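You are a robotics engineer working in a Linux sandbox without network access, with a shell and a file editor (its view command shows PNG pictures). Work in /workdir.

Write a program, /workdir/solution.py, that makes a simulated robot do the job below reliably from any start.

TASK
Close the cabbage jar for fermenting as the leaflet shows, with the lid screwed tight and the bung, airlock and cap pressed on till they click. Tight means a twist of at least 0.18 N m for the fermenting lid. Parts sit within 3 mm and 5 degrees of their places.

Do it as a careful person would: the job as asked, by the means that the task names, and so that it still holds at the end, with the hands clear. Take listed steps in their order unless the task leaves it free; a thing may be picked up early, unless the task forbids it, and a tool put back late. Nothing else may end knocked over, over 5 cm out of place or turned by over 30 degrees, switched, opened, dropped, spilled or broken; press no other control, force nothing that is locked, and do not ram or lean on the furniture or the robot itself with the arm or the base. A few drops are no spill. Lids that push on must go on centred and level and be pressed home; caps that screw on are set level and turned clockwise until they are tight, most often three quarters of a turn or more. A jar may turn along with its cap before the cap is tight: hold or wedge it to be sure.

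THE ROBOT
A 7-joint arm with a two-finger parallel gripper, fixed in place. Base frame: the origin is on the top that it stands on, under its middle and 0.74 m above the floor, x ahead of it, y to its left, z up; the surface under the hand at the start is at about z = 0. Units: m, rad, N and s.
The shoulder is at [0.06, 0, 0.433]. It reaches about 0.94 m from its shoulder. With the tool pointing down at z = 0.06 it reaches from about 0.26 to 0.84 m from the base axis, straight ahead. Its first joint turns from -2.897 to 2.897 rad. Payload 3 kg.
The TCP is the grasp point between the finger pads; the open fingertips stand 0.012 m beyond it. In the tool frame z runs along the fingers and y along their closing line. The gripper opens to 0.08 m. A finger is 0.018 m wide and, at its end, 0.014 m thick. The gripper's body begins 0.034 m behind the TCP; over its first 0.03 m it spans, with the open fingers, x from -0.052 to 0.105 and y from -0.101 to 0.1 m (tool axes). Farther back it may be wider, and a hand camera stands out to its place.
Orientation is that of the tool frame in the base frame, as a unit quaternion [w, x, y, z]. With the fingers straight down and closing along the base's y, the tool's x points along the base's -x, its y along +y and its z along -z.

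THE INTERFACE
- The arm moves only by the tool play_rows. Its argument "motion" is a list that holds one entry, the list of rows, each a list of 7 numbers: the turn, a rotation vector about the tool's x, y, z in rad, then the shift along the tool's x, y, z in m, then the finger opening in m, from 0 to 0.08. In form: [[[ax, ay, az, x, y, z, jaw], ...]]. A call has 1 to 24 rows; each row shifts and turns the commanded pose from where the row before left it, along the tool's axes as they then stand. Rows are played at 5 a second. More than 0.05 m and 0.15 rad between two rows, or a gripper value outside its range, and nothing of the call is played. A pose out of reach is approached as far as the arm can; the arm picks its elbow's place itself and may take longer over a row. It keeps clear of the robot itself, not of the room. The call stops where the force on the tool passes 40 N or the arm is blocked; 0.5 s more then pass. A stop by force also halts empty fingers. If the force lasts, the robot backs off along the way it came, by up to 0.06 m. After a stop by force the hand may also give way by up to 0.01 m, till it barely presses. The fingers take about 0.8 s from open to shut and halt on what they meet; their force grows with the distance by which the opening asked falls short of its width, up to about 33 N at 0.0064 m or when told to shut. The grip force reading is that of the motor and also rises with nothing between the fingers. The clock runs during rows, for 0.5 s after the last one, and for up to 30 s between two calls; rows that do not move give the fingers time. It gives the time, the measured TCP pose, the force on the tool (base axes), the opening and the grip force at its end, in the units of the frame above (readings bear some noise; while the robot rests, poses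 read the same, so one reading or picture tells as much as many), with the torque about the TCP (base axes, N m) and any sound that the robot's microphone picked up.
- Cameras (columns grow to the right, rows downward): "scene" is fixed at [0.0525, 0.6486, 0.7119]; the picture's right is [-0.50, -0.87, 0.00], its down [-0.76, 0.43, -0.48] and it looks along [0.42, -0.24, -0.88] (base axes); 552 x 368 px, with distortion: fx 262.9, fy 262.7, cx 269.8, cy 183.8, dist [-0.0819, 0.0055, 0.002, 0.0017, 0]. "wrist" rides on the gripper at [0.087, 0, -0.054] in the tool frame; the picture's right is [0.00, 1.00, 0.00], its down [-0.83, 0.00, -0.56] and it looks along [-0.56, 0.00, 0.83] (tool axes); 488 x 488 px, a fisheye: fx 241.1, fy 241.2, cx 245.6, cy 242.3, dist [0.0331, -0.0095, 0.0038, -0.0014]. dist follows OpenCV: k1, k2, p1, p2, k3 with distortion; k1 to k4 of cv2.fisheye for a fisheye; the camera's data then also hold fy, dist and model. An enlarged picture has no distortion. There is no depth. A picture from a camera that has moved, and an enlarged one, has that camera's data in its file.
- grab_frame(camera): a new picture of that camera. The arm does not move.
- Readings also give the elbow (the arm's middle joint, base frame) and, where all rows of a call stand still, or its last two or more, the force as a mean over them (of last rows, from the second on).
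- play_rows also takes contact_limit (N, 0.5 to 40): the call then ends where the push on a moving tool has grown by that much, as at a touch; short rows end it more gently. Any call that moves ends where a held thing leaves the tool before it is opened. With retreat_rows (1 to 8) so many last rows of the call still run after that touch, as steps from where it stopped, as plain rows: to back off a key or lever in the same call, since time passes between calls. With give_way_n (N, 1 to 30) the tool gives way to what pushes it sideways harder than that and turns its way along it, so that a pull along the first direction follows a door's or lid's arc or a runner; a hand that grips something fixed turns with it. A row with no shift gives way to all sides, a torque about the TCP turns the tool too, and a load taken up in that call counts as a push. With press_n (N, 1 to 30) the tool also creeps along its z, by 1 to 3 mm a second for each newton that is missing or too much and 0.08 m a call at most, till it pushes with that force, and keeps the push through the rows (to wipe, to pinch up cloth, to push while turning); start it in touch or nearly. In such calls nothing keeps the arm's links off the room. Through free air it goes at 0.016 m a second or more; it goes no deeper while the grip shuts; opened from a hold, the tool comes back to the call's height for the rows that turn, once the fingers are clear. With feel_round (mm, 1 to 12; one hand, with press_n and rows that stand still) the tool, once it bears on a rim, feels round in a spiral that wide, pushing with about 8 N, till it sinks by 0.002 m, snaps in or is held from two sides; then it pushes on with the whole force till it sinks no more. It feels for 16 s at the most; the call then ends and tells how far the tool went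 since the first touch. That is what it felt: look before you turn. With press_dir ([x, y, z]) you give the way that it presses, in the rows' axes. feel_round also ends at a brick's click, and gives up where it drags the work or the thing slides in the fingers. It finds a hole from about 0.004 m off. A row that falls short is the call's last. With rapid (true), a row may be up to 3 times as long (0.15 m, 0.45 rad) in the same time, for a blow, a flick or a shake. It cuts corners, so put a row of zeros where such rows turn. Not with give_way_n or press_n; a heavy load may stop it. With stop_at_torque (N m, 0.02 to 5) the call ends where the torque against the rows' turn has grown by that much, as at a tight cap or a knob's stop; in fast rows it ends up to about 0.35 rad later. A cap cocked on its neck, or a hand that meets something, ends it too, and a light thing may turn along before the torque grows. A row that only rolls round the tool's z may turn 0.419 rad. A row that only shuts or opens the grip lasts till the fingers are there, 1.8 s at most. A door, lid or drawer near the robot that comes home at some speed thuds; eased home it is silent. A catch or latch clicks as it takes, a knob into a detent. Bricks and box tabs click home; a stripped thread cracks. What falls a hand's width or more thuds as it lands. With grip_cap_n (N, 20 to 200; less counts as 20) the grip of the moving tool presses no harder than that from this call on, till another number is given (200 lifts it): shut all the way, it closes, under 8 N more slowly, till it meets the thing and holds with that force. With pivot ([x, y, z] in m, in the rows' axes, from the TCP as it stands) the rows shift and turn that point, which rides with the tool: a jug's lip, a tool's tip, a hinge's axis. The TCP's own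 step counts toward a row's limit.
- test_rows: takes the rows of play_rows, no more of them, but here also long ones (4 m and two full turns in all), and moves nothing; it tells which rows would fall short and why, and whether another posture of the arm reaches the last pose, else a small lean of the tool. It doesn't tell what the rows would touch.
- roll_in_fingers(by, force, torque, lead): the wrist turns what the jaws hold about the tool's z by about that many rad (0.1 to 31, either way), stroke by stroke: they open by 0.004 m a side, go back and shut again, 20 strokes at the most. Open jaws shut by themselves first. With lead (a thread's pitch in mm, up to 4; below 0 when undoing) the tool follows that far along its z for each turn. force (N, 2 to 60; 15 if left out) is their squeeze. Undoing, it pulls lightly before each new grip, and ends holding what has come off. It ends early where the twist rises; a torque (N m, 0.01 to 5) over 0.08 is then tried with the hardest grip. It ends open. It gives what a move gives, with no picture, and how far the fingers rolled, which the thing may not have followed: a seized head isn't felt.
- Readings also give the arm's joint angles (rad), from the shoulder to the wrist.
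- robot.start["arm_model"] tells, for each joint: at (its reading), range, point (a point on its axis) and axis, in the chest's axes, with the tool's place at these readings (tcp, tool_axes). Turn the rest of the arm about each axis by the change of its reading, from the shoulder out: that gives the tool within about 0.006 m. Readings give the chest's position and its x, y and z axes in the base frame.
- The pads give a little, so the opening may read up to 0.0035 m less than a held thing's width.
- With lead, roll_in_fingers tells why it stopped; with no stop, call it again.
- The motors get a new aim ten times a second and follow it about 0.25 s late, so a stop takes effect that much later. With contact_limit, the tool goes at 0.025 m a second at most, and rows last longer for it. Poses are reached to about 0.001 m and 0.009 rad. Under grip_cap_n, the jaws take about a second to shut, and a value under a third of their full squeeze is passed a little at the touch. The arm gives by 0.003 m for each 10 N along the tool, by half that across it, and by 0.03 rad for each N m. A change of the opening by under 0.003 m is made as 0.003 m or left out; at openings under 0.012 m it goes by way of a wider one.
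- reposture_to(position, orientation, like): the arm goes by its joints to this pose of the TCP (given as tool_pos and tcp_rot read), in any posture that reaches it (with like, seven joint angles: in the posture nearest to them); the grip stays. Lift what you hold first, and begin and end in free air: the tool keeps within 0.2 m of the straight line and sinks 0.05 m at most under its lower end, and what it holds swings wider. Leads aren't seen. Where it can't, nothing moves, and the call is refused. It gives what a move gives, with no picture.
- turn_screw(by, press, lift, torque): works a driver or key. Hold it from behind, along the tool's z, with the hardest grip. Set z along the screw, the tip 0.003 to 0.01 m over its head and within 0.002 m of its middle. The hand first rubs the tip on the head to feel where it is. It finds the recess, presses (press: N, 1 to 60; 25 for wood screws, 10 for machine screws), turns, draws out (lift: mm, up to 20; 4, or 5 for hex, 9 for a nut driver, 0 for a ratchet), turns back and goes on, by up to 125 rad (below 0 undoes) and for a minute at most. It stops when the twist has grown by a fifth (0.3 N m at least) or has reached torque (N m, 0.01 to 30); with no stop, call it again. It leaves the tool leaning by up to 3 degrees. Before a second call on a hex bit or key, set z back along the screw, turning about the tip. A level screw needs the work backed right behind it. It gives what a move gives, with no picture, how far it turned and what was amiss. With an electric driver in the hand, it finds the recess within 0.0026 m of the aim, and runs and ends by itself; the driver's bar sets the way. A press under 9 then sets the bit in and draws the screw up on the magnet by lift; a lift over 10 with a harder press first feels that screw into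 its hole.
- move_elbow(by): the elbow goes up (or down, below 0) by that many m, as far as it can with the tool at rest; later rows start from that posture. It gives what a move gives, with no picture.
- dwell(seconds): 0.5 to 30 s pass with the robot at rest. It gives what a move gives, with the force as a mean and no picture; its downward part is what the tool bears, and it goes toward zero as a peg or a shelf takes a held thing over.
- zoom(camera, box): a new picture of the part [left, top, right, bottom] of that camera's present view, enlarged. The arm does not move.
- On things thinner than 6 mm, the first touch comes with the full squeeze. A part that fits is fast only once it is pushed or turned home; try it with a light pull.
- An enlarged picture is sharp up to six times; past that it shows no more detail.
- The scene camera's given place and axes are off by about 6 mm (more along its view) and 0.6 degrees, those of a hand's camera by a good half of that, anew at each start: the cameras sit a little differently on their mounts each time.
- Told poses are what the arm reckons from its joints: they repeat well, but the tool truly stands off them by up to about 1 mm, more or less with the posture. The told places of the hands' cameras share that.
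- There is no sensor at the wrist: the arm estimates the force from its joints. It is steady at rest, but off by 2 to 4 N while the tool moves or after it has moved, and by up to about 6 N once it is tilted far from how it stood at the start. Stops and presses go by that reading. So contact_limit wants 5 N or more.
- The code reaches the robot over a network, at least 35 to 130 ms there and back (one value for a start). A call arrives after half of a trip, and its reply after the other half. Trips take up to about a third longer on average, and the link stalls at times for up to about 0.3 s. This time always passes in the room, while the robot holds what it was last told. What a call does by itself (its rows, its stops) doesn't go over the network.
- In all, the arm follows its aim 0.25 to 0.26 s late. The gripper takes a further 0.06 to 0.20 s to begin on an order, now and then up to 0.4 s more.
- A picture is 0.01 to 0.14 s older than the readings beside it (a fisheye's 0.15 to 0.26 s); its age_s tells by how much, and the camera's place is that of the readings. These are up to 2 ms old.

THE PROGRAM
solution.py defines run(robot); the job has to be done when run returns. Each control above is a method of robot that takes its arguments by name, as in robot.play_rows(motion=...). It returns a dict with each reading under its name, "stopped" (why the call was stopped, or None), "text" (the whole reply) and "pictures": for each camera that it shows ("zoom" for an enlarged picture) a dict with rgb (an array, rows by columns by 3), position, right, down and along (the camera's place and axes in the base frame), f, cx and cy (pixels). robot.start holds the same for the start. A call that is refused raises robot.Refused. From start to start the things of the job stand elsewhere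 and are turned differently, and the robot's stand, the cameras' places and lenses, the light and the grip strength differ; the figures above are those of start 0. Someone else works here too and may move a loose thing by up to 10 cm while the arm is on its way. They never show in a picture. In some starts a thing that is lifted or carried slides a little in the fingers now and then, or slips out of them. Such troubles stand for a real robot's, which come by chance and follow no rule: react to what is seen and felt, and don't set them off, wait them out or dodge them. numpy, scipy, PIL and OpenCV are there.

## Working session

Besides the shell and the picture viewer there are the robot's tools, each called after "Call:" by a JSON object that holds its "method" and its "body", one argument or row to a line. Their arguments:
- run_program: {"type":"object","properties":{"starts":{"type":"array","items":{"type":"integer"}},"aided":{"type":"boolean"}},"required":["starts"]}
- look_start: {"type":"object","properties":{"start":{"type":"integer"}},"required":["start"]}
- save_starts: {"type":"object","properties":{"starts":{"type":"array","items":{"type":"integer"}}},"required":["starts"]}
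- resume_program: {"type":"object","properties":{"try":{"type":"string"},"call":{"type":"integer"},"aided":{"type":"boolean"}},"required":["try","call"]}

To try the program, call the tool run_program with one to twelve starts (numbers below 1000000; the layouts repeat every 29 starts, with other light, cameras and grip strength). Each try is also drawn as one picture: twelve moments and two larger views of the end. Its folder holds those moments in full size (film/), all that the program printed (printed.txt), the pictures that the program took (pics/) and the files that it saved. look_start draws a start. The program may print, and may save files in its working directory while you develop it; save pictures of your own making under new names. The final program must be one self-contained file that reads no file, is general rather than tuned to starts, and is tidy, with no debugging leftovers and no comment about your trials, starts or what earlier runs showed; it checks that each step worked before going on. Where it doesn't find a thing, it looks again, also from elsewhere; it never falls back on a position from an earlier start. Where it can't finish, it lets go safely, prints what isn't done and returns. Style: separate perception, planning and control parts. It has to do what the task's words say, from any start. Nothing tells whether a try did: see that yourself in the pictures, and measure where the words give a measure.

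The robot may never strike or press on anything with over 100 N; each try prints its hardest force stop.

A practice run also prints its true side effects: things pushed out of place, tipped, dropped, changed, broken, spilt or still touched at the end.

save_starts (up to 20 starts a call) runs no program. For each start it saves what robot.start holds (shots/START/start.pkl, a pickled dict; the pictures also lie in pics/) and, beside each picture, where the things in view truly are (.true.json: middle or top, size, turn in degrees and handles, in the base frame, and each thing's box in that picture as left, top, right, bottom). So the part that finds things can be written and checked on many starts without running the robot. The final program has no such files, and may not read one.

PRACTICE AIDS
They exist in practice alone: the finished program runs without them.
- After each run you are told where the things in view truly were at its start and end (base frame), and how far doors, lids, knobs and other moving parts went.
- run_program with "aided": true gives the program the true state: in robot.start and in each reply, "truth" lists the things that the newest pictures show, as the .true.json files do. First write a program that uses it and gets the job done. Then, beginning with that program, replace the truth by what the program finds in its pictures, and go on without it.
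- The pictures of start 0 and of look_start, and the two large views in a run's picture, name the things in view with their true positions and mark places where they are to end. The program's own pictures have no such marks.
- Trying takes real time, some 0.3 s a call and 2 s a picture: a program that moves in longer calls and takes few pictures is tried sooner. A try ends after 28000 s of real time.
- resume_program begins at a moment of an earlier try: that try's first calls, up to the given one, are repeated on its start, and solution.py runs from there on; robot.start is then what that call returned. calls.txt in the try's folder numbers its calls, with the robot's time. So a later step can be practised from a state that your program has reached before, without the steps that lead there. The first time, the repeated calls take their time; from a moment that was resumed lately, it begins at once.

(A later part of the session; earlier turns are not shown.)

```bash
cd /workdir; cat src/00_head.py src/10_things.py src/20_see.py
```

```text
"""Close the cabbage jar for fermenting, in the order of the leaflet.

Sections: shared geometry, perception, planning, control, and the job itself.
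Lengths are in metres unless they pass through mm(); poses are in the base frame.
"""
import copy
import functools
import itertools
import re
from dataclasses import dataclass, replace

import cv2
import numpy as np
from scipy import ndimage
from scipy.optimize import least_squares
from scipy.spatial.transform import Rotation

# ======================================================================================
# Shared geometry
# ======================================================================================

X, Y, Z = np.eye(3)


class Trouble(Exception):
    """A step did not work out; the message says what was seen or felt."""


def mm(*values):
    return np.squeeze(np.array(values, float)) / 1000.0


def norm(v):
    return np.linalg.norm(v, axis=-1)


def unit(v):
    return v / np.maximum(norm(v), 1e-12)[..., None]


def flat(v):
    return np.asarray(v, float) * (1, 1, 0)


def heading(angle):
    return np.stack([np.cos(angle), np.sin(angle), np.zeros_like(angle, float)], -1)


def bearing(v):
    return np.arctan2(v[..., 1], v[..., 0])


def wrap(angle):
    return (angle + np.pi) % (2 * np.pi) - np.pi


def turn(vector):
    return Rotation.from_rotvec(vector).as_matrix()


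def turn_vector(matrix):
    return Rotation.from_matrix(matrix).as_rotvec()


def turn_between(a, b):
    """The shortest turn that takes the unit vector a to the unit vector b."""
    axis = np.cross(a, b)
    if norm(axis) < 1e-9:
        axis = np.cross(a, X if abs(a[0]) < 0.9 else Y)
    return turn(unit(axis) * np.arccos(np.clip(a @ b, -1, 1)))


def hand_down(yaw, tilt=0.0):
    """Tool axes with the camera side towards yaw; a positive tilt lifts the camera."""
    x = heading(yaw)
    return np.stack([x, np.cross(-Z, x), -Z], 1) @ turn(Y * tilt)


class Pose:
    """A place and a set of axes (the columns of R)."""

    def __init__(self, p=(0, 0, 0), R=None):
        self.p = np.array(p, float)
        self.R = np.eye(3) if R is None else np.array(R, float)

    def __matmul__(self, other):
        if isinstance(other, Pose):
            return Pose(self.p + self.R @ other.p, self.R @ other.R)
        return np.asarray(other) @ self.R.T + self.p

    def __add__(self, shift):
        return Pose(self.p + shift, self.R)

    @property
    def axis(self):
        return self.R[:, 2]

    @property
    def lean(self):
        return np.arccos(np.clip(self.R[2, 2], -1, 1))

    def inverse(self):
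        return Pose(-self.p @ self.R, self.R.T)

    def local(self, points):
        return (points - self.p) @ self.R

    def at_height(self, z):
        return Pose((self.p[0], self.p[1], z), self.R)

    def turned(self, vector, about=None):
        """This pose after a turn (base axes) about a point, by default its own place."""
        about = self.p if about is None else about
        return Pose(about + turn(vector) @ (self.p - about), turn(vector) @ self.R)

    def towards(self, other, share):
        return Pose(self.p + share * (other.p - self.p),
                    self.R @ turn(share * turn_vector(self.R.T @ other.R)))

    def gap(self, other):
        return norm(other.p - self.p), norm(turn_vector(self.R.T @ other.R))


class Box:
    def __init__(self, low, high, pose=None):
        low, high = np.array(low, float), np.array(high, float)
        self.half = (high - low) / 2
        self.pose = (pose or Pose()) @ Pose((high + low) / 2)

    def moved(self, pose):
        return Box(-self.half, self.half, pose @ self.pose)

    def distance(self, points):
        excess = abs(self.pose.local(points)) - self.half
        return norm(np.maximum(excess, 0)) + np.minimum(excess.max(-1), 0)

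    def hides(self, points, eye):
        """Whether the way from each point to the eye passes through this solid's box."""
        start = self.pose.local(points)
        way = self.pose.local(eye) - start + 1e-12
        a, b = (-self.half - start) / way, (self.half - start) / way
        return np.maximum(np.minimum(a, b).max(-1), 0) < np.minimum(np.maximum(a, b).min(-1), 1)

    def skin(self, spacing):
        """Points all over the surface."""
        ticks = [np.linspace(-h, h, int(np.ceil(2 * h / spacing)) + 1) for h in self.half]
        points = np.stack(np.meshgrid(*ticks), -1).reshape(-1, 3)
        return self.pose @ points[(abs(points) >= self.half - 1e-9).any(1)]


class Tube(Box):
    """A cylinder along z, solid or with a bore."""

    def __init__(self, bottom, top, radius, bore=0.0, pose=None):
        super().__init__((-radius, -radius, bottom), (radius, radius, top), pose)
        self.radius, self.bore = radius, bore

    def moved(self, pose):
        return Tube(-self.half[2], self.half[2], self.radius, self.bore, pose @ self.pose)

    def distance(self, points):
        local = self.pose.local(points)
        r = norm(local[..., :2])
        across = np.maximum(r - self.radius, self.bore - r if self.bore else -np.inf)
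        along = abs(local[..., 2]) - self.half[2]
        return (np.hypot(np.maximum(across, 0), np.maximum(along, 0))
                + np.minimum(np.maximum(across, along), 0))

    def skin(self, spacing):
        count = max(6, int(np.ceil(2 * np.pi * self.radius / spacing)))
        ring = self.radius * heading(np.arange(count) * 2 * np.pi / count)
        heights = np.linspace(-1, 1, int(np.ceil(2 * self.half[2] / spacing)) + 1) * self.half[2]
        return self.pose @ np.concatenate([ring + z * Z for z in heights])


def distance(solids, points):
    nearest = np.full(np.shape(points)[:-1], np.inf)
    for solid in solids:
        nearest = np.minimum(nearest, solid.distance(points))
    return nearest


def circle(radius, z, centre=(0, 0)):
    """Points and tangents of a level circle, given in mm."""
    angles = np.linspace(0, 2 * np.pi, int(np.clip(2.5 * radius, 24, 72)), endpoint=False)
    return mm(*centre, z) + mm(radius) * heading(angles), heading(angles + np.pi / 2)


def segment(start, end, count):
    """Points and tangents along a straight edge, given in mm; its very ends are left out."""
    start, end = mm(start, end)
    points = start + np.linspace(0.08, 0.92, count)[:, None] * (end - start)
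    return points, np.tile(unit(end - start), (count, 1))


def polygon(*corners, count):
    return [segment(a, b, count) for a, b in zip(corners, corners[1:] + corners[:1])]


def rectangle(half_x, half_y, z, x=0.0, count=16):
    return polygon(*[(x + i * half_x, j * half_y, z)
                     for i, j in ((1, 1), (-1, 1), (-1, -1), (1, -1))], count=count)


@dataclass(eq=False)
class Shape:
    """A rigid thing: its solids, the lines that show on it, and its colour.

    The colour is a range for log(R/G), log(B/G) and log(G), each less the table top's value.
    """
    solids: list
    lines: list
    colour: tuple = None

    def at(self, pose):
        return [solid.moved(pose) for solid in self.solids]

    @property
    def size(self):
        return max(norm(points).max() for points, _ in self.lines)


def turned_shape(sections, rims, colour):
    """A round thing from sections (bottom, top, radius, bore) and rims (radius, z), in mm."""
    return Shape([Tube(*mm(*section)) for section in sections],
                 [circle(*rim) for rim in rims], colour)


WOOD = ((-0.10, 0.10), (-0.20, 0.16), (-1.0, 0.7))
KRAUT = ((-0.42, -0.15), (-0.15, 0.22), (-0.4, 0.8))
SHADOW = ((-0.3, 0.5), (-0.4, 0.6), (-4.0, -0.85))

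HOLDER = Shape(
    [Box(mm(-70, -70, 0), mm(70, 70, 30))],
    rectangle(70.2, 70.2, 30.3)
    + [circle(5.4, 31.5, centre) for centre in itertools.product((-59.4, 59.4), repeat=2)],
    ((-0.12, 0.35), (0.05, 0.5), (-2.2, -0.45)))
GLASS = Shape([Box(mm(-47, -47, 10), mm(47, 47, 118)), Tube(*mm(118, 148, 43, 36.5))], [])
NECK = turned_shape([(140, 148, 39.6, 36.7)], [(39.6, 148), (36.7, 148)], None)
BLOCK = Shape(
    [Box(mm(-65, -30, 0), mm(65, 30, 22))],
    rectangle(65, 30, 22) + rectangle(7.5, 7.5, 22, -35, 5) + rectangle(5, 5, 22, 35, 5))
LEAFLET = Shape(
    [Box(mm(-210, 0, 0), mm(210, 2, 282), Pose(R=turn(Z * side)) @ Pose(mm(0, -96.5, 0), turn(-X * 0.349)))
     for side in (0, np.pi)],
    polygon((-210, -96.5, 0), (210, -96.5, 0), (210, 0, 265), (-210, 0, 265), count=24),
    ((-0.30, -0.10), (0.18, 0.48), (-0.9, 0.7)))


@dataclass(eq=False)
class Part:
    """A part of the kit. Its frame sits in the middle of its foot, z along its axis."""
    name: str
    shape: Shape
    seat: float            # height of its foot in the closed jar
    mouth: float           # height of its foot where it first meets what it goes on
    grip: float            # how far above its foot the TCP takes it
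    floor: float           # the fingertips stay higher above its foot than this
    width: float           # what the fingers close on
    squeeze: float         # opening asked for while it is held
    offset: float = 0.0    # from its axis to the place where it is gripped
    play: float = 0.003    # before it is made fast, it may stand this high above its seat
    slack: float = 0.002   # and this far off its axis
    drop: float = 0.0      # it is let go this far above its seat
    ease: float = 0.012    # and the fingers then open by this much
    base: "Part" = None    # the part that it is centred on, if that is not the jar itself
    slant: float = 0.0     # the hand's best tilt while it puts the part on
    twist: tuple = (0.0,)  # how far clockwise the hand should be free to turn it there, best first

    @property
    def radius(self):
        return max(solid.radius for solid in self.shape.solids)

    @property
    def height(self):
        return max(solid.pose.p[2] + solid.half[2] for solid in self.shape.solids)

    def middle(self, pose):
        return pose @ (Z * self.height / 2)


DISC = Part("follower disc", turned_shape(
    [(0, 4, 34), (4, 47, 6), (47, 49, 4)], [(34, 0), (34, 4), (4, 49)],
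    ((-0.29, -0.13), (0.24, 0.48), (-0.3, 0.9))),
    *mm(95, 148, 41, 12, 12, 0), slack=0.0015, ease=0.009)
WEIGHT = Part("weight", turned_shape(
    [(0, 20, 32, 7), (20, 40, 14, 7)], [(32, 0), (32, 20), (14, 40), (7, 40)],
    ((-0.72, -0.28), (0.46, 0.80), (-1.3, 0.3))),
    *mm(99, 148, 42, 22, 28, 0), slack=0.0015, drop=0.001, ease=0.004)
SEAL = Part("rim seal", turned_shape(
    [(0, 11, 43, 34)], [(43, 0), (43, 11), (34, 0), (34, 11)],
    ((0.25, 1.4), (-0.35, 0.35), (-1.8, 0.3))),
    *mm(140, 148, 16, 3, 9, 0, 38.5))
LID = Part("lid", turned_shape(
    [(0, 24.1, 47.5), (24.1, 40.8, 21.8, 7.9), (40.8, 42, 21, 9.3)],
    [(47.5, 0), (47.5, 24.1), (7.9, 40.8)],
    ((-1.0, -0.42), (-0.05, 0.40), (-1.5, 0.3))),
    *mm(130, 151, 40.5, 27, 44, 0), play=0.0105, twist=tuple(np.radians((300, 210, 150, 90, 60))))
BUNG = Part("bung", turned_shape(
    [(0, 9.2, 7.4), (9.2, 20, 12.5, 4.7), (20, 21.2, 12.5, 6)],
    [(7, 0), (12.5, 9.2), (12.5, 21.2), (4.7, 20)],
    ((-0.45, 0.02), (0.08, 0.75), (-4.0, -0.7))),
    *mm(162.6, 172, 25, 12, 25, 21.5), base=LID, twist=(-1.8, -0.9))
AIRLOCK = Part("airlock", turned_shape(
    [(0, 17, 4.25), (17, 20, 8), (20, 23, 11), (23, 26, 14), (26, 79, 17)],
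    [(3.3, 0), (8, 17), (17, 26), (17.1, 51), (17.1, 52.1), (17, 79), (14.8, 79)],
    ((-0.48, -0.22), (0.30, 0.62), (-0.35, 0.9))),
    *mm(167, 184, 59, 30, 34, 28), base=BUNG, slant=-0.8)
BELL = Part("bell", turned_shape(
    [(0, 30.7, 11.5)], [(11.5, 0), (11.5, 28.4), (11.1, 30.7)],
    ((-0.08, 0.4), (-3.5, -0.25), (-1.5, 0.8))),
    *mm(202, 246, 34, 20, 23, 17), slack=0.003, drop=0.024, base=AIRLOCK)
CAP = Part("cap", turned_shape(
    [(0, 14.7, 20)], [(20, 0), (20, 11.9), (19.6, 14.7)],
    ((-1.3, -0.38), (0.74, 1.5), (-1.5, 0.4))),
    *mm(235, 246, 15, 2, 40, 33), base=AIRLOCK)
PARTS = (DISC, WEIGHT, SEAL, LID, BUNG, AIRLOCK, BELL, CAP)

PEDESTAL = [Box(mm(-95, -90, 100), mm(130, 90, 240)), Tube(*mm(100, 480, 75), pose=Pose(mm(60, 0, 0)))]
STAND = PEDESTAL + [Box(mm(-195, -125, 75), mm(143, 220, 100)), Tube(*mm(100, 900, 30), pose=Pose(mm(-150, 170, 0)))]
CAMERA = Pose(mm(86.6, 0, -53.9), turn(-Y * 0.5972) @ turn(Z * np.pi / 2))
OPEN_PADS = Shape(
    [Box(mm(-8.2, y, -5.9), mm(9.3, y + 9.2, 9)) for y in (40, -49.2)],
    [segment(np.multiply(a, (1, side, 1)), np.multiply(b, (1, side, 1)), 8) for side in (1, -1)
     for a, b in (((9.3, 42, 9), (9.3, 47.5, 9)), ((9.3, 49.2, 8), (9.3, 49.2, -5)),
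                  ((9.3, 42, -5.9), (9.3, 47.5, -5.9)), ((-8.2, 41.5, -5.9), (-8.2, 47.5, -5.9)),
                  ((7, 48, -5.9), (-8, 48, -5.9)))],
    ((-0.5, 0.3), (-0.4, 0.7), (-4.0, -0.6)))
HAND_BODY = [Box(mm(-32, -101, -100), mm(32, 101, -34)),
             Box(mm(-52, -22, -100), mm(-20, 22, -45)),
             Box(mm(30, -12, -112), mm(80, 12, -66)),
             Box(mm(68, -22, -92), mm(116, 22, -40)),
             Box(mm(-24, -92, -142), mm(24, 92, -100)),
             Tube(*mm(-160, -100, 46))]


def fingers(opening):
    """The two fingers, in the tool frame; they widen towards the hand."""
    steps = ((-9, 12, 0, 14, 9), (-18, -9, 2, 22, 10), (-34, -18, 6, 33, 11))
    return [Box(mm(-half, inner, bottom), mm(half, outer, top),
                Pose(side * Y * opening / 2, turn(Z * np.pi * (side < 0))))
            for side in (1, -1) for bottom, top, inner, outer, half in steps]


# ======================================================================================
# Perception
# ======================================================================================

class Camera:
    """What this start has taught about a camera: its mounting error and its colour cast."""

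    def __init__(self):
        self.error = np.zeros(6)
        self.wood_seen = []

    @property
    def wood(self):
        return np.median(self.wood_seen, 0) if self.wood_seen else np.array([0.24, -0.45, 4.95])


class View:
    """A picture with its geometry. hand lists the robot's own solids in front of it."""

    def __init__(self, picture, camera, hand=()):
        self.camera, self.hand = camera, list(hand)
        axes = np.transpose([picture["right"], picture["down"], picture["along"]])
        self.told = Pose(picture["position"], Rotation.from_matrix(axes).as_matrix())
        self.focal = np.array([picture["f"], picture.get("fy", picture["f"])], float)
        self.centre = np.array([picture["cx"], picture["cy"]], float)
        self.fisheye = picture.get("model") == "fisheye"
        self.dist = np.array(picture.get("dist", np.zeros(5)), float)
        self.rgb = np.ascontiguousarray(picture["rgb"], np.uint8)
        self.size = np.array(self.rgb.shape[1::-1])
        red, green, blue = np.moveaxis(np.log(cv2.GaussianBlur(
            self.rgb.astype(np.float32), (0, 0), 0.6) + 6), 2, 0)
        self.tint = np.stack([red - green, blue - green, green], -1)
        self.cache = {}

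    def learn_wood(self):
        woody = ((self.tint > (0.12, -0.9, 4.0)) & (self.tint < (0.5, -0.22, 6.0))).all(-1)
        if woody.mean() > 0.05:
            self.camera.wood_seen.append(np.median(self.tint[woody], 0))

    def pose(self, error=None):
        error = self.camera.error if error is None else error
        return self.told @ Pose(error[:3], turn(error[3:]))

    @property
    def eye(self):
        return self.pose().p

    @property
    def tool(self):
        """The pose of the tool that carries the camera; steadier than the arm's own reading."""
        return self.told @ CAMERA.inverse()

    def unscreened(self):
        """This view, for looking at the hand itself."""
        view = copy.copy(self)
        view.hand = []
        return view

    def pixel_size(self, point):
        """The length at a point that one pixel spans."""
        return norm(point - self.eye) / self.focal[0]

    def project(self, points, error=None):
        """Pixel coordinates; far outside the picture for points that the lens cannot see."""
        local = self.pose(error).local(points)
        across = np.maximum(norm(local[..., :2]), 1e-9)
        angle = np.arctan2(across, local[..., 2])
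        if self.fisheye:
            bent = angle * np.polyval([*self.dist[::-1], 1], angle ** 2)
            plane = local[..., :2] * (bent / across)[..., None]
        else:
            plane = local[..., :2] / np.maximum(local[..., 2:], 1e-6)
            if self.dist.any():
                k1, k2, p1, p2, k3 = self.dist
                r2 = (plane ** 2).sum(-1, keepdims=True)
                plane = (plane * (1 + r2 * (k1 + r2 * (k2 + r2 * k3)) + 2 * (plane @ (p2, p1))[..., None])
                         + r2 * (p2, p1))
        return np.where((angle < 1.06)[..., None], plane * self.focal + self.centre, -1e4)

    def at_height(self, pixels, z):
        """The points at height z that the pixels look at (NaN above the horizon)."""
        plane = ((np.reshape(pixels, (-1, 2)) - self.centre) / self.focal)[:, None]
        undistort = cv2.fisheye.undistortPoints if self.fisheye else cv2.undistortPoints
        plane = undistort(plane, np.eye(3), self.dist)[:, 0]
        pose = self.pose()
        rays = np.c_[plane, np.ones(len(plane))] @ pose.R.T
        length = np.where(rays[:, 2] < -0.05, (z - pose.p[2]) / np.minimum(rays[:, 2], -0.05), np.nan)
        return pose.p + rays * length[:, None]

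    def contains(self, pixels, border=2):
        return ((pixels >= border) & (pixels <= self.size - 1 - border)).all(-1)

    def shows(self, points, screens=()):
        """Whether the points are in the picture, and behind neither the hand nor a screen."""
        shown, eye = self.contains(self.project(points)), self.eye
        for solid in [*self.hand, *screens]:
            shown &= ~solid.hides(points, eye)
        return shown

    def _cached(self, key, make):
        if key not in self.cache:
            self.cache[key] = make()
        return self.cache[key]

    def likeness(self, colour, blur=0):
        """How well each pixel matches a colour range, 0 to 1."""
        def make():
            if blur:
                return cv2.GaussianBlur(self.likeness(colour), (0, 0), blur)
            low, high = np.transpose(colour) + self.camera.wood
            depth = np.minimum(self.tint - low, high - self.tint) / (0.06, 0.08, 0.25)
            return np.clip(depth + 0.5, 0, 1).min(-1).astype(np.float32)
        return self._cached((colour, blur), make)

    @property
    def lab(self):
        return self._cached("lab", lambda: cv2.GaussianBlur(
            cv2.cvtColor(self.rgb, cv2.COLOR_RGB2LAB) * np.float32([0.6, 1, 1]), (0, 0), 0.8))

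    def edge_field(self, blur):
        """Saturated structure tensor (xx, xy, yy), spread out so that near misses score."""
        def make():
            if blur:
                return cv2.GaussianBlur(self.edge_field(0), (0, 0), blur) * np.float32(np.sqrt(blur))
            gx, gy = (cv2.Sobel(self.lab, -1, *order, scale=1 / 8) for order in ((1, 0), (0, 1)))
            tensor = np.stack([(a * b).sum(-1) for a, b in ((gx, gx), (gx, gy), (gy, gy))], -1)
            return tensor / (tensor[..., :1] + tensor[..., 2:] + 16)
        return self._cached(("edges", blur), make)

    def find_edges(self, pixels, normals, reach):
        """Offset along each normal to the best edge within reach, and that edge's contrast."""
        ticks = np.arange(-reach - 1.5, reach + 1.51, 0.5)
        line = pixels[:, None] + ticks[None, :, None] * normals[:, None]
        side = (normals[:, ::-1] * (1, -1))[:, None]
        profile = sum(sample(self.lab, line + k * side) for k in (-1.5, 0, 1.5)) / 3
        step = norm(profile[:, 4:] - profile[:, :-4])
        before, here, after, ticks = step[:, :-2], step[:, 1:-1], step[:, 2:], ticks[3:-3]
        merit = (np.minimum(here, 20) * ((here >= before) & (here > after))
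                 * np.exp(-0.5 * (ticks / (0.7 * reach)) ** 2))
        pick = np.arange(len(pixels)), merit.argmax(1)
        a, b, c = before[pick], here[pick], after[pick]
        offset = ticks[pick[1]] + 0.25 * (a - c) / np.minimum(a - 2 * b + c, -1e-6)
        found = merit[pick] > 0
        return np.where(found, offset, 0), np.where(found, b, 0)


def sample(image, pixels):
    """Bilinear lookup for any array of pixel coordinates; zero outside the picture."""
    points = np.reshape(pixels, (-1, 2)).astype(np.float32)
    padded = np.resize(points, (len(points) // 1024 + 1, 1024, 2))
    values = cv2.remap(image, padded, None, cv2.INTER_LINEAR).reshape(-1, *image.shape[2:])
    return values[:len(points)].reshape(*np.shape(pixels)[:-1], *image.shape[2:])


class Outline:
    """The points of a shape's edges that a view shows, in the shape's own frame."""

    def __init__(self, view, shape, pose, screens=()):
        eye = pose.local(view.eye)
        lines = shape.lines + [line for solid in shape.solids for line in self._flanks(solid, eye)]
        points, tangents = (np.concatenate(column) for column in zip(*lines))
        sight = unit(eye - points)
        across = unit(np.cross(tangents, sight))
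        way = np.linspace(0, 2, 81)[None, 1:, None] ** 2 * shape.size / 2 * sight[:, None]
        open_to_eye = distance(shape.solids, points[:, None] + way).min(1) > -3e-4
        through = np.concatenate([way, -way], 1)
        covered = [distance(shape.solids, (points + side * 0.0015 * across)[:, None] + through).min(1) < 0
                   for side in (1, -1)]
        across[covered[0]] *= -1
        border = covered[0] != covered[1]
        keep = open_to_eye & view.shows(pose @ points, screens)
        self.share = keep.sum() / max(open_to_eye.sum(), 1)
        self.view, self.colour, self.points, self.border = view, shape.colour, points[keep], border[keep]
        self.pixels = view.project(pose @ self.points)
        along = unit(view.project(pose @ (points + 1e-4 * tangents)[keep]) - self.pixels)
        outward = view.project(pose @ (points + 1e-4 * across)[keep]) - self.pixels
        self.normals = along[:, ::-1] * (1, -1)
        self.normals *= np.where((self.normals * outward).sum(1) < 0, -1, 1)[:, None]

    @staticmethod
    def _flanks(solid, eye):
        if not isinstance(solid, Tube) or solid.half[2] < 0.0035 or norm(eye[:2]) < 1.05 * solid.radius:
            return []
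        heights = np.linspace(-0.8, 0.8, int(solid.half[2] / 0.001))[:, None] * solid.half[2] * Z
        spread = np.arccos(solid.radius / norm(eye[:2]))
        return [(solid.pose @ (solid.radius * heading(bearing(eye) + side * spread) + heights),
                 np.tile(Z, (len(heights), 1))) for side in (1, -1)]

    def edge_score(self, pixels, blur):
        nx, ny = self.normals.T
        weights = np.stack([nx * nx, 2 * nx * ny, ny * ny], -1)
        return (sample(self.view.edge_field(blur), pixels) * weights).sum(-1).mean(-1)

    def colour_score(self, pixels, blur, depth):
        """The shape's colour just inside its border, less that just outside."""
        if self.colour is None or not self.border.any():
            return np.zeros(pixels.shape[:-2])
        likeness, pixels = self.view.likeness(self.colour, blur), pixels[..., self.border, :]
        step = depth * self.normals[self.border]
        return (sample(likeness, pixels - step) - sample(likeness, pixels + step)).mean(-1)


@dataclass
class Fit:
    pose: Pose
    pixel: float           # size of a pixel at the shape
    edges: float = 0.0     # share of the outline that lies on an edge in the picture
    colour: float = 0.0    # contrast of the shape's colour across its border
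    share: float = 0.0     # share of the outline that nothing hides

    @property
    def score(self):
        return (self.edges + self.colour) / 2


class Matcher:
    """Fits a shape to one or more views, starting from a guess.

    spread gives the guess's uncertainty as three shifts and three turns, in the given axes and
    about the given pivot; a zero holds that freedom fixed.
    """

    def __init__(self, views, shape, guess, spread, axes=None, pivot=None, screens=()):
        self.views, self.shape, self.screens = views, shape, screens
        self.frame = Pose(guess.p if pivot is None else pivot, axes)
        self.guess = self.frame.inverse() @ guess
        self.spread = np.array(spread, float)
        self.pixel = views[0].pixel_size(guess.p)
        self.state, self.merit = np.zeros(6), 0.0

    @property
    def pose(self):
        change = self.state * self.spread
        return self.frame @ Pose(change[:3], turn(change[3:])) @ self.guess

    def _outlines(self):
        outlines = (Outline(view, self.shape, self.pose, self.screens) for view in self.views)
        return [outline for outline in outlines if len(outline.points) > 10]

    def _pixels(self, outline, states):
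        change = states * self.spread
        points = (self.guess @ outline.points) @ turn(change[:, 3:]).transpose(0, 2, 1)
        return outline.view.project(self.frame @ (points + change[:, None, :3]))

    def _likeness(self, outline, states, blur):
        pixels = self._pixels(outline, states)
        return outline.edge_score(pixels, blur) + outline.colour_score(pixels, blur, 1.5 * blur)

    def _misses(self, outline, reach):
        """For each outline point: how it moves with the state, its nearest edge, and the contrast."""
        pixels = self._pixels(outline, self.state + np.r_[np.zeros((1, 6)), 0.01 * np.eye(6)])
        slopes = ((pixels[1:] - pixels[0]) * outline.normals).sum(-1).T / 0.01
        return slopes, *outline.view.find_edges(pixels[0], outline.normals, np.ceil(reach))

    def search(self):
        """Random search from coarse to fine, on colour and edges."""
        stride = self.spread * np.repeat((1, self.shape.size / 2), 3) / self.pixel
        random, reach, outlines = np.random.default_rng(0), stride.max(), self._outlines()
        count = min(60 * 2 ** np.count_nonzero(stride > 0.2 * reach), 700)
        while reach > 0.7 and outlines:
            blur = 2 ** int(np.clip(np.log2(reach / 2), 0, 3))
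            states = random.normal(size=(count, 6)) * np.minimum(1, reach / np.maximum(stride, 1e-9))
            states = self.state + states * (stride > 0) * (np.arange(count) > 0)[:, None]
            score = np.mean([self._likeness(outline, states, blur) for outline in outlines], 0)
            score -= 0.006 * (states ** 2).sum(1)
            self.state, self.merit = states[score.argmax()], score.max()
            reach /= 2.2
        return self

    def refine(self):
        """Robust least squares on the distances to the nearest edges."""
        slack = max(0.6, 1.5e-4 / self.pixel)
        for reach in (5 * slack, 3 * slack):
            outlines = self._outlines()
            for _ in range(3 if outlines else 0):
                misses = [self._misses(outline, reach) for outline in outlines]
                slopes, offset, contrast = map(np.concatenate, zip(*misses))
                step = np.zeros(6)
                for _ in range(3):
                    weight = np.clip(contrast / 8, 0, 1) / (1 + ((offset - slopes @ step) / slack) ** 2)
                    weighted = slopes.T * weight * 40 / len(weight) / slack ** 2
                    step = np.linalg.solve(weighted @ slopes + np.eye(6), weighted @ offset - self.state)
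                self.state = self.state + step
        return self

    def result(self):
        slack, ratings = max(1.0, 4e-4 / self.pixel), []
        for outline in self._outlines():
            offset, contrast = outline.view.find_edges(outline.pixels, outline.normals, np.ceil(2 * slack))
            ratings.append(((np.clip(contrast / 3 - 0.7, 0, 1) * (abs(offset) <= slack)).mean(),
                            outline.colour_score(outline.pixels, 0, max(1.5, 0.001 / self.pixel)), outline.share))
        return Fit(self.pose, self.pixel, *(np.mean(ratings, 0) if ratings else ()))


def match(*args, **options):
    return Matcher(*args, **options).search().refine().result()


def on_table(shift, turn_spread=0.0):
    """The spread of something that can only slide and turn on the table."""
    return (shift, shift, 0, 0, 0, turn_spread)


def blobs(view, colour, z, area, wood_around=0.3):
    """Patches of a colour that have about the given area, if they lie at height z, and wood
    around them. Gives each one's place and the heading of its longest extent."""
    mask = cv2.morphologyEx((view.likeness(colour) > 0.5).astype(np.uint8), cv2.MORPH_CLOSE, np.ones((3, 3)))
    count, labels, stats, centres = cv2.connectedComponentsWithStats(mask)
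    found = []
    for label, place in zip(range(1, count), view.at_height(centres, z)[1:]):
        if not norm(flat(place)) < 1.15:
            continue
        pixel = view.pixel_size(place)
        if stats[label, 4] < 8 or not 0.15 < stats[label, 4] * pixel ** 2 / area < 4:
            continue
        if not view.shows(place):
            continue
        rows, columns = np.nonzero(labels == label)
        pixels = np.c_[columns, rows].astype(np.float32)
        hull = cv2.convexHull(pixels)[:, 0]
        around = hull + unit(hull - centres[label]) * max(3, 0.008 / pixel)
        around = np.linspace(around, np.roll(around, 1, 0), 4).reshape(-1, 2)
        if sample(view.likeness(WOOD), around).mean() < wood_around:
            continue
        points = view.at_height(pixels[::len(pixels) // 300 + 1], z)
        if np.isfinite(points).all():
            direction = np.linalg.eigh(np.cov(points.T))[1][:, -1]
            found.append((view.at_height((hull.min(0) + hull.max(0)) / 2, z)[0], bearing(direction)))
    return found
```

```bash
cd /workdir; cat src/21_find.py
```

```text
def best(fits, least):
    """The fit with the highest score, if that is at least the given one."""
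    return max((fit for fit in fits if fit.score >= least), key=lambda fit: fit.score, default=None)


def find_holder(view):
    """The jar's holder, sought around every patch of shredded cabbage."""
    fits = []
    for place, _ in blobs(view, KRAUT, 0.08, 0.008, wood_around=0):
        for yaw in np.arange(4) * np.pi / 8:
            guess = Pose(flat(place), turn(Z * yaw))
            fits.append(match([view], HOLDER, guess, on_table(0.012, 0.15), screens=GLASS.at(guess)))
    return best([fit for fit in fits if fit.share > 0.25], 0.42)


def sighting(view, shape, guess, spread, **options):
    """A shape's outline, the pixels where the view shows it, and their weights; or None."""
    fit = match([view], shape, guess, spread, **options)
    if fit.edges < 0.5:
        return None
    outline = Outline(view, shape, fit.pose, options.get("screens", ()))
    offset, contrast = view.find_edges(outline.pixels, outline.normals, 2)
    return outline, outline.pixels + offset[:, None] * outline.normals, np.clip(contrast / 8, 0, 1)


def calibrate(holder, holder_views, open_hand_views):
    """Fits the hand camera's mounting error and the holder's pose together, to the holder from
    different sides and to the finger pads. Returns the holder's pose, or None if they disagree."""
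    far = [sighting(view, HOLDER, holder, (0.006, 0.006, 0.004, 0.015, 0.015, 0.03), screens=GLASS.at(holder))
           for view in holder_views]
    near = [sighting(view.unscreened(), OPEN_PADS, view.tool, (0.003, 0.003, 0.005, 0.01, 0.01, 0.01), axes=view.told.R)
            for view in open_hand_views]
    far, near = list(filter(None, far)), list(filter(None, near))
    if len(far) < 2 or not near:
        return None
    spread = np.r_[0.003, 0.003, 0.005, [0.006] * 3, 0.02, 0.02, 0.001, 0.1]

    def holder_at(state):
        return holder.turned(Z * state[9]) + state[6:9]

    def misses(state, sightings):
        return np.concatenate([
            ((outline.view.project(pose @ outline.points, state[:6]) - seen) * outline.normals).sum(1) * weight
            for outline, seen, weight in sightings
            for pose in [holder_at(state) if sightings is far else outline.view.tool]])

    state = least_squares(lambda s: np.r_[misses(s * spread, far), misses(s * spread, near), 0.5 * s],
                          np.zeros(10), loss="soft_l1", f_scale=0.5).x * spread
    note("calibrated", len(far), len(near), [np.median(abs(misses(state, group))) for group in (far, near)])
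    if max(np.median(abs(misses(state, group))) for group in (far, near)) > 0.8:
        return None
    holder_views[0].camera.error = state[:6]
    return holder_at(state)


def resting(part, place, yaw=0.0):
    """The pose of a part that rests on the table with its middle over a place."""
    if part is not AIRLOCK:
        return Pose(flat(place))
    axis = heading(yaw)
    return Pose(flat(place) + Z * part.radius - axis * part.height / 2, turn_between(Z, axis))


def follow(view, part, pose, spread, screens=()):
    """Finds a part on the table again, within about spread of where it was."""
    yaw_spread = min(0.3, 25 * spread) if pose.lean > 1 else 0
    return match([view], part.shape, pose, on_table(spread, yaw_spread), pivot=part.middle(pose), screens=screens)


def find_part(view, part, screens=()):
    """Every place on the table where the view seems to show the part."""
    area = 0.0022 if part is AIRLOCK else np.pi * (part.radius ** 2 - 0.6 * part.offset ** 2)
    fits = []
    for place, yaw in blobs(view, part.shape.colour, min(part.height / 2, 0.017), area):
        if view.shows(place, screens):
            yaws = (yaw, yaw + np.pi) if part is AIRLOCK else (0,)
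            fits.append(best([follow(view, part, resting(part, place, angle), 0.2 * part.radius + 0.004, screens)
                              for angle in yaws], 0.45))
    return [fit for fit in fits if fit and fit.share > 0.4]


def find_block(view):
    """The drying block, sought around every small dark spot that could be one of its holes."""
    fits = []
    for place, _ in blobs(view, SHADOW, 0.022, 0.00015):
        for yaw in np.arange(16) * np.pi / 8:
            guess = Pose(flat(place) + 0.035 * heading(yaw), turn(Z * yaw))
            fits.append(Matcher([view], BLOCK, guess, on_table(0.001, 0.12), pivot=place).search())
    fits = sorted(fits, key=lambda matcher: -matcher.merit)[:3]
    fits = [matcher.refine().result() for matcher in fits]
    return next((fit.pose for fit in fits if fit.share > 0.6 and fit.edges > 0.9), None)


class TableTop:
    """A plan of the places where some view showed bare wood."""

    CELL, HALF = 0.01, 110

    def __init__(self):
        ticks = np.arange(-self.HALF, self.HALF + 1) * self.CELL
        self.cells = np.stack([*np.meshgrid(ticks, ticks), np.zeros((len(ticks),) * 2)], -1)
        self.wood = np.zeros(self.cells.shape[:2], np.float32)

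    def add(self, view):
        self.wood = np.maximum(self.wood, sample(view.likeness(WOOD, 1), view.project(self.cells)))

    def _read(self, plan, points):
        return sample(plan, points[..., :2] / self.CELL + self.HALF)

    def bare(self, points):
        return self._read(self.wood, points)

    def room(self, points):
        """The distance from each point to the nearest place that was not seen bare."""
        return self._read(np.float32(ndimage.distance_transform_edt(self.wood > 0.4) * self.CELL), points)

    def doubt_reader(self):
        """A function that gives 1 for low points over wide patches that were not seen bare."""
        covered = ndimage.binary_opening(self.wood < 0.4, np.ones((8, 8)))
        plan = ndimage.binary_dilation(covered, iterations=3).astype(np.float32)
        return lambda points: self._read(plan, points) * (points[..., 2] < 0.16)


def find_leaflet(views, table):
    """The leaflet: paper colour on its face, no wood under it, and wood around its foot."""
    across, up = np.meshgrid(np.linspace(-0.19, 0.19, 7), np.linspace(0.05, 0.95, 4))
    face = np.stack([across, 0.0965 * (up - 1), 0.265 * up], -1).reshape(-1, 3)
    ends = [(side * 0.23, y, 0) for side in (-1, 1) for y in (-0.08, -0.04, 0, 0.04)]
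    apron = np.r_[[(x, -0.115, 0) for x in across[0]], ends]

    def score(states):
        axes = turn(states[:, 2:] * Z).transpose(0, 2, 1)
        on_face, around = (points @ axes + flat(states)[:, None] for points in (face, apron))
        paper, count = 0, 8
        for view in views:
            pixels = view.project(on_face)
            paper = paper + sample(view.likeness(LEAFLET.colour, 2) - view.likeness(WOOD, 2), pixels).sum(1)
            count = count + view.contains(pixels).sum(1)
        return 0.5 * paper / count + table.bare(around).mean(1) - table.bare(flat(on_face)).mean(1)

    random = np.random.default_rng(0)
    states = random.uniform((-0.9, -0.9, -np.pi), (0.9, 0.9, np.pi), (150000, 3))
    foot, front = flat(states), 0.13 * heading(states[:, 2] - np.pi / 2)
    states = states[(table.bare(foot + front) > 0.5) & (table.bare(foot + 0.5 * front) < 0.5)]
    for step in 0.03 * 0.6 ** np.arange(6):
        if not len(states):
            return None
        states = states[np.argsort(-score(states))[:20]]
        states = np.r_[states, np.repeat(states, 40, 0) + random.normal(size=(40 * len(states), 3)) * (step, step, 4 * step)]
    state = states[score(states).argmax()]
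    guess = Pose(flat(state), turn(Z * state[2]))
    fits = [match([view], LEAFLET, guess, on_table(0.008, 0.03)) for view in views]
    fit = best([fit for fit in fits if fit.share > 0.4], 0.35)
    return fit.pose if fit else guess if score(state[None])[0] > 0.7 else None


def locate(views, part, screens=()):
    """The pose on the table where the views best agree that the part rests, or None."""
    places = []
    for fit in sorted((fit for view in views for fit in find_part(view, part, screens)), key=lambda f: f.pixel):
        if all(norm(fit.pose.p - other.pose.p) > 0.02 for other in places):
            places.append(fit)
    for fit in places:
        seen = [fit] + [follow(view, part, fit.pose, 0.006, screens) for view in views
                        if view.shows(part.middle(fit.pose), screens)]
        fit.edges, fit.colour = np.average([(other.edges, other.colour) for other in seen], 0,
                                           [other.share / other.pixel for other in seen])
    fit = best(places, 0.48)
    return fit and fit.pose


def find_in_hand(view, part, hold, play=0.0005):
    """The tool's pose in the frame of the part between its fingers, or None if the part is gone."""
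    tool, sway = view.tool, 0.04 if part.offset else 0.01
    fit = match([view], part.shape, tool @ hold.inverse(), (0.003, play, 0.003, sway, 0.08, sway),
                axes=tool.R, pivot=tool.p)
    note("in hand", part.name, fit, "shift", (tool.local(fit.pose.p) - hold.inverse().p) * 1000, "turn", np.degrees(turn_vector(tool.R.T @ fit.pose.R @ hold.R)))
    return fit.pose.inverse() @ tool if fit.edges > 0.45 else None


def find_on_jar(views, part, seat):
    """The pose of a part at or somewhat above its seat, from views from different sides."""
    spread = (0.0012, 0.0012, 0.0012, 0.02, 0.02, 0)
    fit = match(views, part.shape, seat, spread)
    note("on jar", part.name, fit, seat.inverse() @ fit.pose)
    if fit.score < 0.6:
        rises = np.arange(0.006, part.mouth - part.seat + 0.006, 0.006)
        fit = best([match(views, part.shape, seat + Z * rise, np.multiply(spread, 3)) for rise in rises],
                   fit.score + 0.08) or fit
        note("on jar, wider", part.name, fit, seat.inverse() @ fit.pose)
    return fit.pose if fit.edges > 0.4 and fit.colour > 0.15 else None


class World:
    """What is known about the things on the table."""

    def __init__(self):
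        self.holder = self.neck = self.leaflet = self.block = None
        self.loose, self.last_seen = {}, {}
        self.fitted = {}
        self.table = TableTop()

    def fixtures(self):
        placed = ((LEAFLET, self.leaflet), (BLOCK, self.block), (HOLDER, self.holder))
        return STAND + [solid for shape, pose in placed if pose for solid in shape.at(pose)]

    def jar(self):
        stack = [solid for part, pose in self.fitted.items() for solid in part.shape.at(pose)]
        return GLASS.at(self.holder) + stack if self.holder else []

    def obstacles(self, but=None):
        return self.fixtures() + [solid for part, pose in self.loose.items() if part is not but
                                  for solid in part.shape.at(pose)]

    def screens(self):
        return self.fixtures() + self.jar()

    def seat(self, part):
        """Where the part belongs: upright, on the axis of the part that carries it."""
        below = self.fitted.get(part.base)
        place = below @ (Z * part.base.height) if below else self.neck.p
        return Pose(place).at_height(part.seat)

    def see_neck(self, views):
        """Measures the jar's own axis; the jar has some play in its holder."""
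        guess = Pose(flat(self.holder.p))
        fit = match(views, NECK, guess, (0.001, 0.001, 0.0005, 0, 0, 0))
        note("neck", fit, guess.inverse() @ fit.pose)
        self.neck = fit.pose if fit.edges > 0.35 else self.neck or guess

    def centred(self, part):
        """Whether a part on the jar stands upright on its axis, at most its play too high."""
        pose, seat = self.fitted[part], self.seat(part)
        return norm(flat(pose.p - seat.p)) < part.slack and pose.lean < 0.06 and pose.p[2] - seat.p[2] < part.play

    def seated(self, part):
        return self.centred(part) and self.fitted[part].p[2] < part.seat + 0.0025

    def study(self, views, wanted):
        """Takes in wide views: drops what is no longer in its place, and seeks what is missing.
        Returns whether any part turned out to be elsewhere."""
        before = dict(self.loose)
        for view in views:
            self.table.add(view)
            self._verify(view)
        self.leaflet = self.leaflet or find_leaflet(views, self.table)
        for view in views:
            self.block = self.block or find_block(view)
        for part in wanted:
            pose = self.loose.get(part) or locate(views, part, self.screens())
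            if pose:
                self.loose[part] = self.last_seen[part] = pose
        return before != self.loose

    def _verify(self, view):
        for part, pose in list(self.loose.items()):
            screens = self.obstacles(but=part) + self.jar()
            if (pose.p[2] < 0.05 and view.pixel_size(pose.p) < 0.0026
                    and Outline(view, part.shape, pose, screens).share > 0.8):
                fit = follow(view, part, pose, 0.003, screens)
                if fit.score < 0.35:
                    note("gone", part.name, fit)
                    del self.loose[part]

    def look_again(self, view, part):
        """The exact pose of a loose part from a close view, or None if it is no longer there."""
        pose = self.loose.pop(part)
        guesses = [pose] + [pose.turned(Z * np.pi, part.middle(pose))] * bool(pose.lean > 1)
        fits = [follow(view, part, guess, 0.005, self.screens()) for guess in guesses]
        note("close look", part.name, *fits)
        fit = best(fits, 0.4)
        if fit:
            self.loose[part] = fit.pose
        return fit and fit.pose
```

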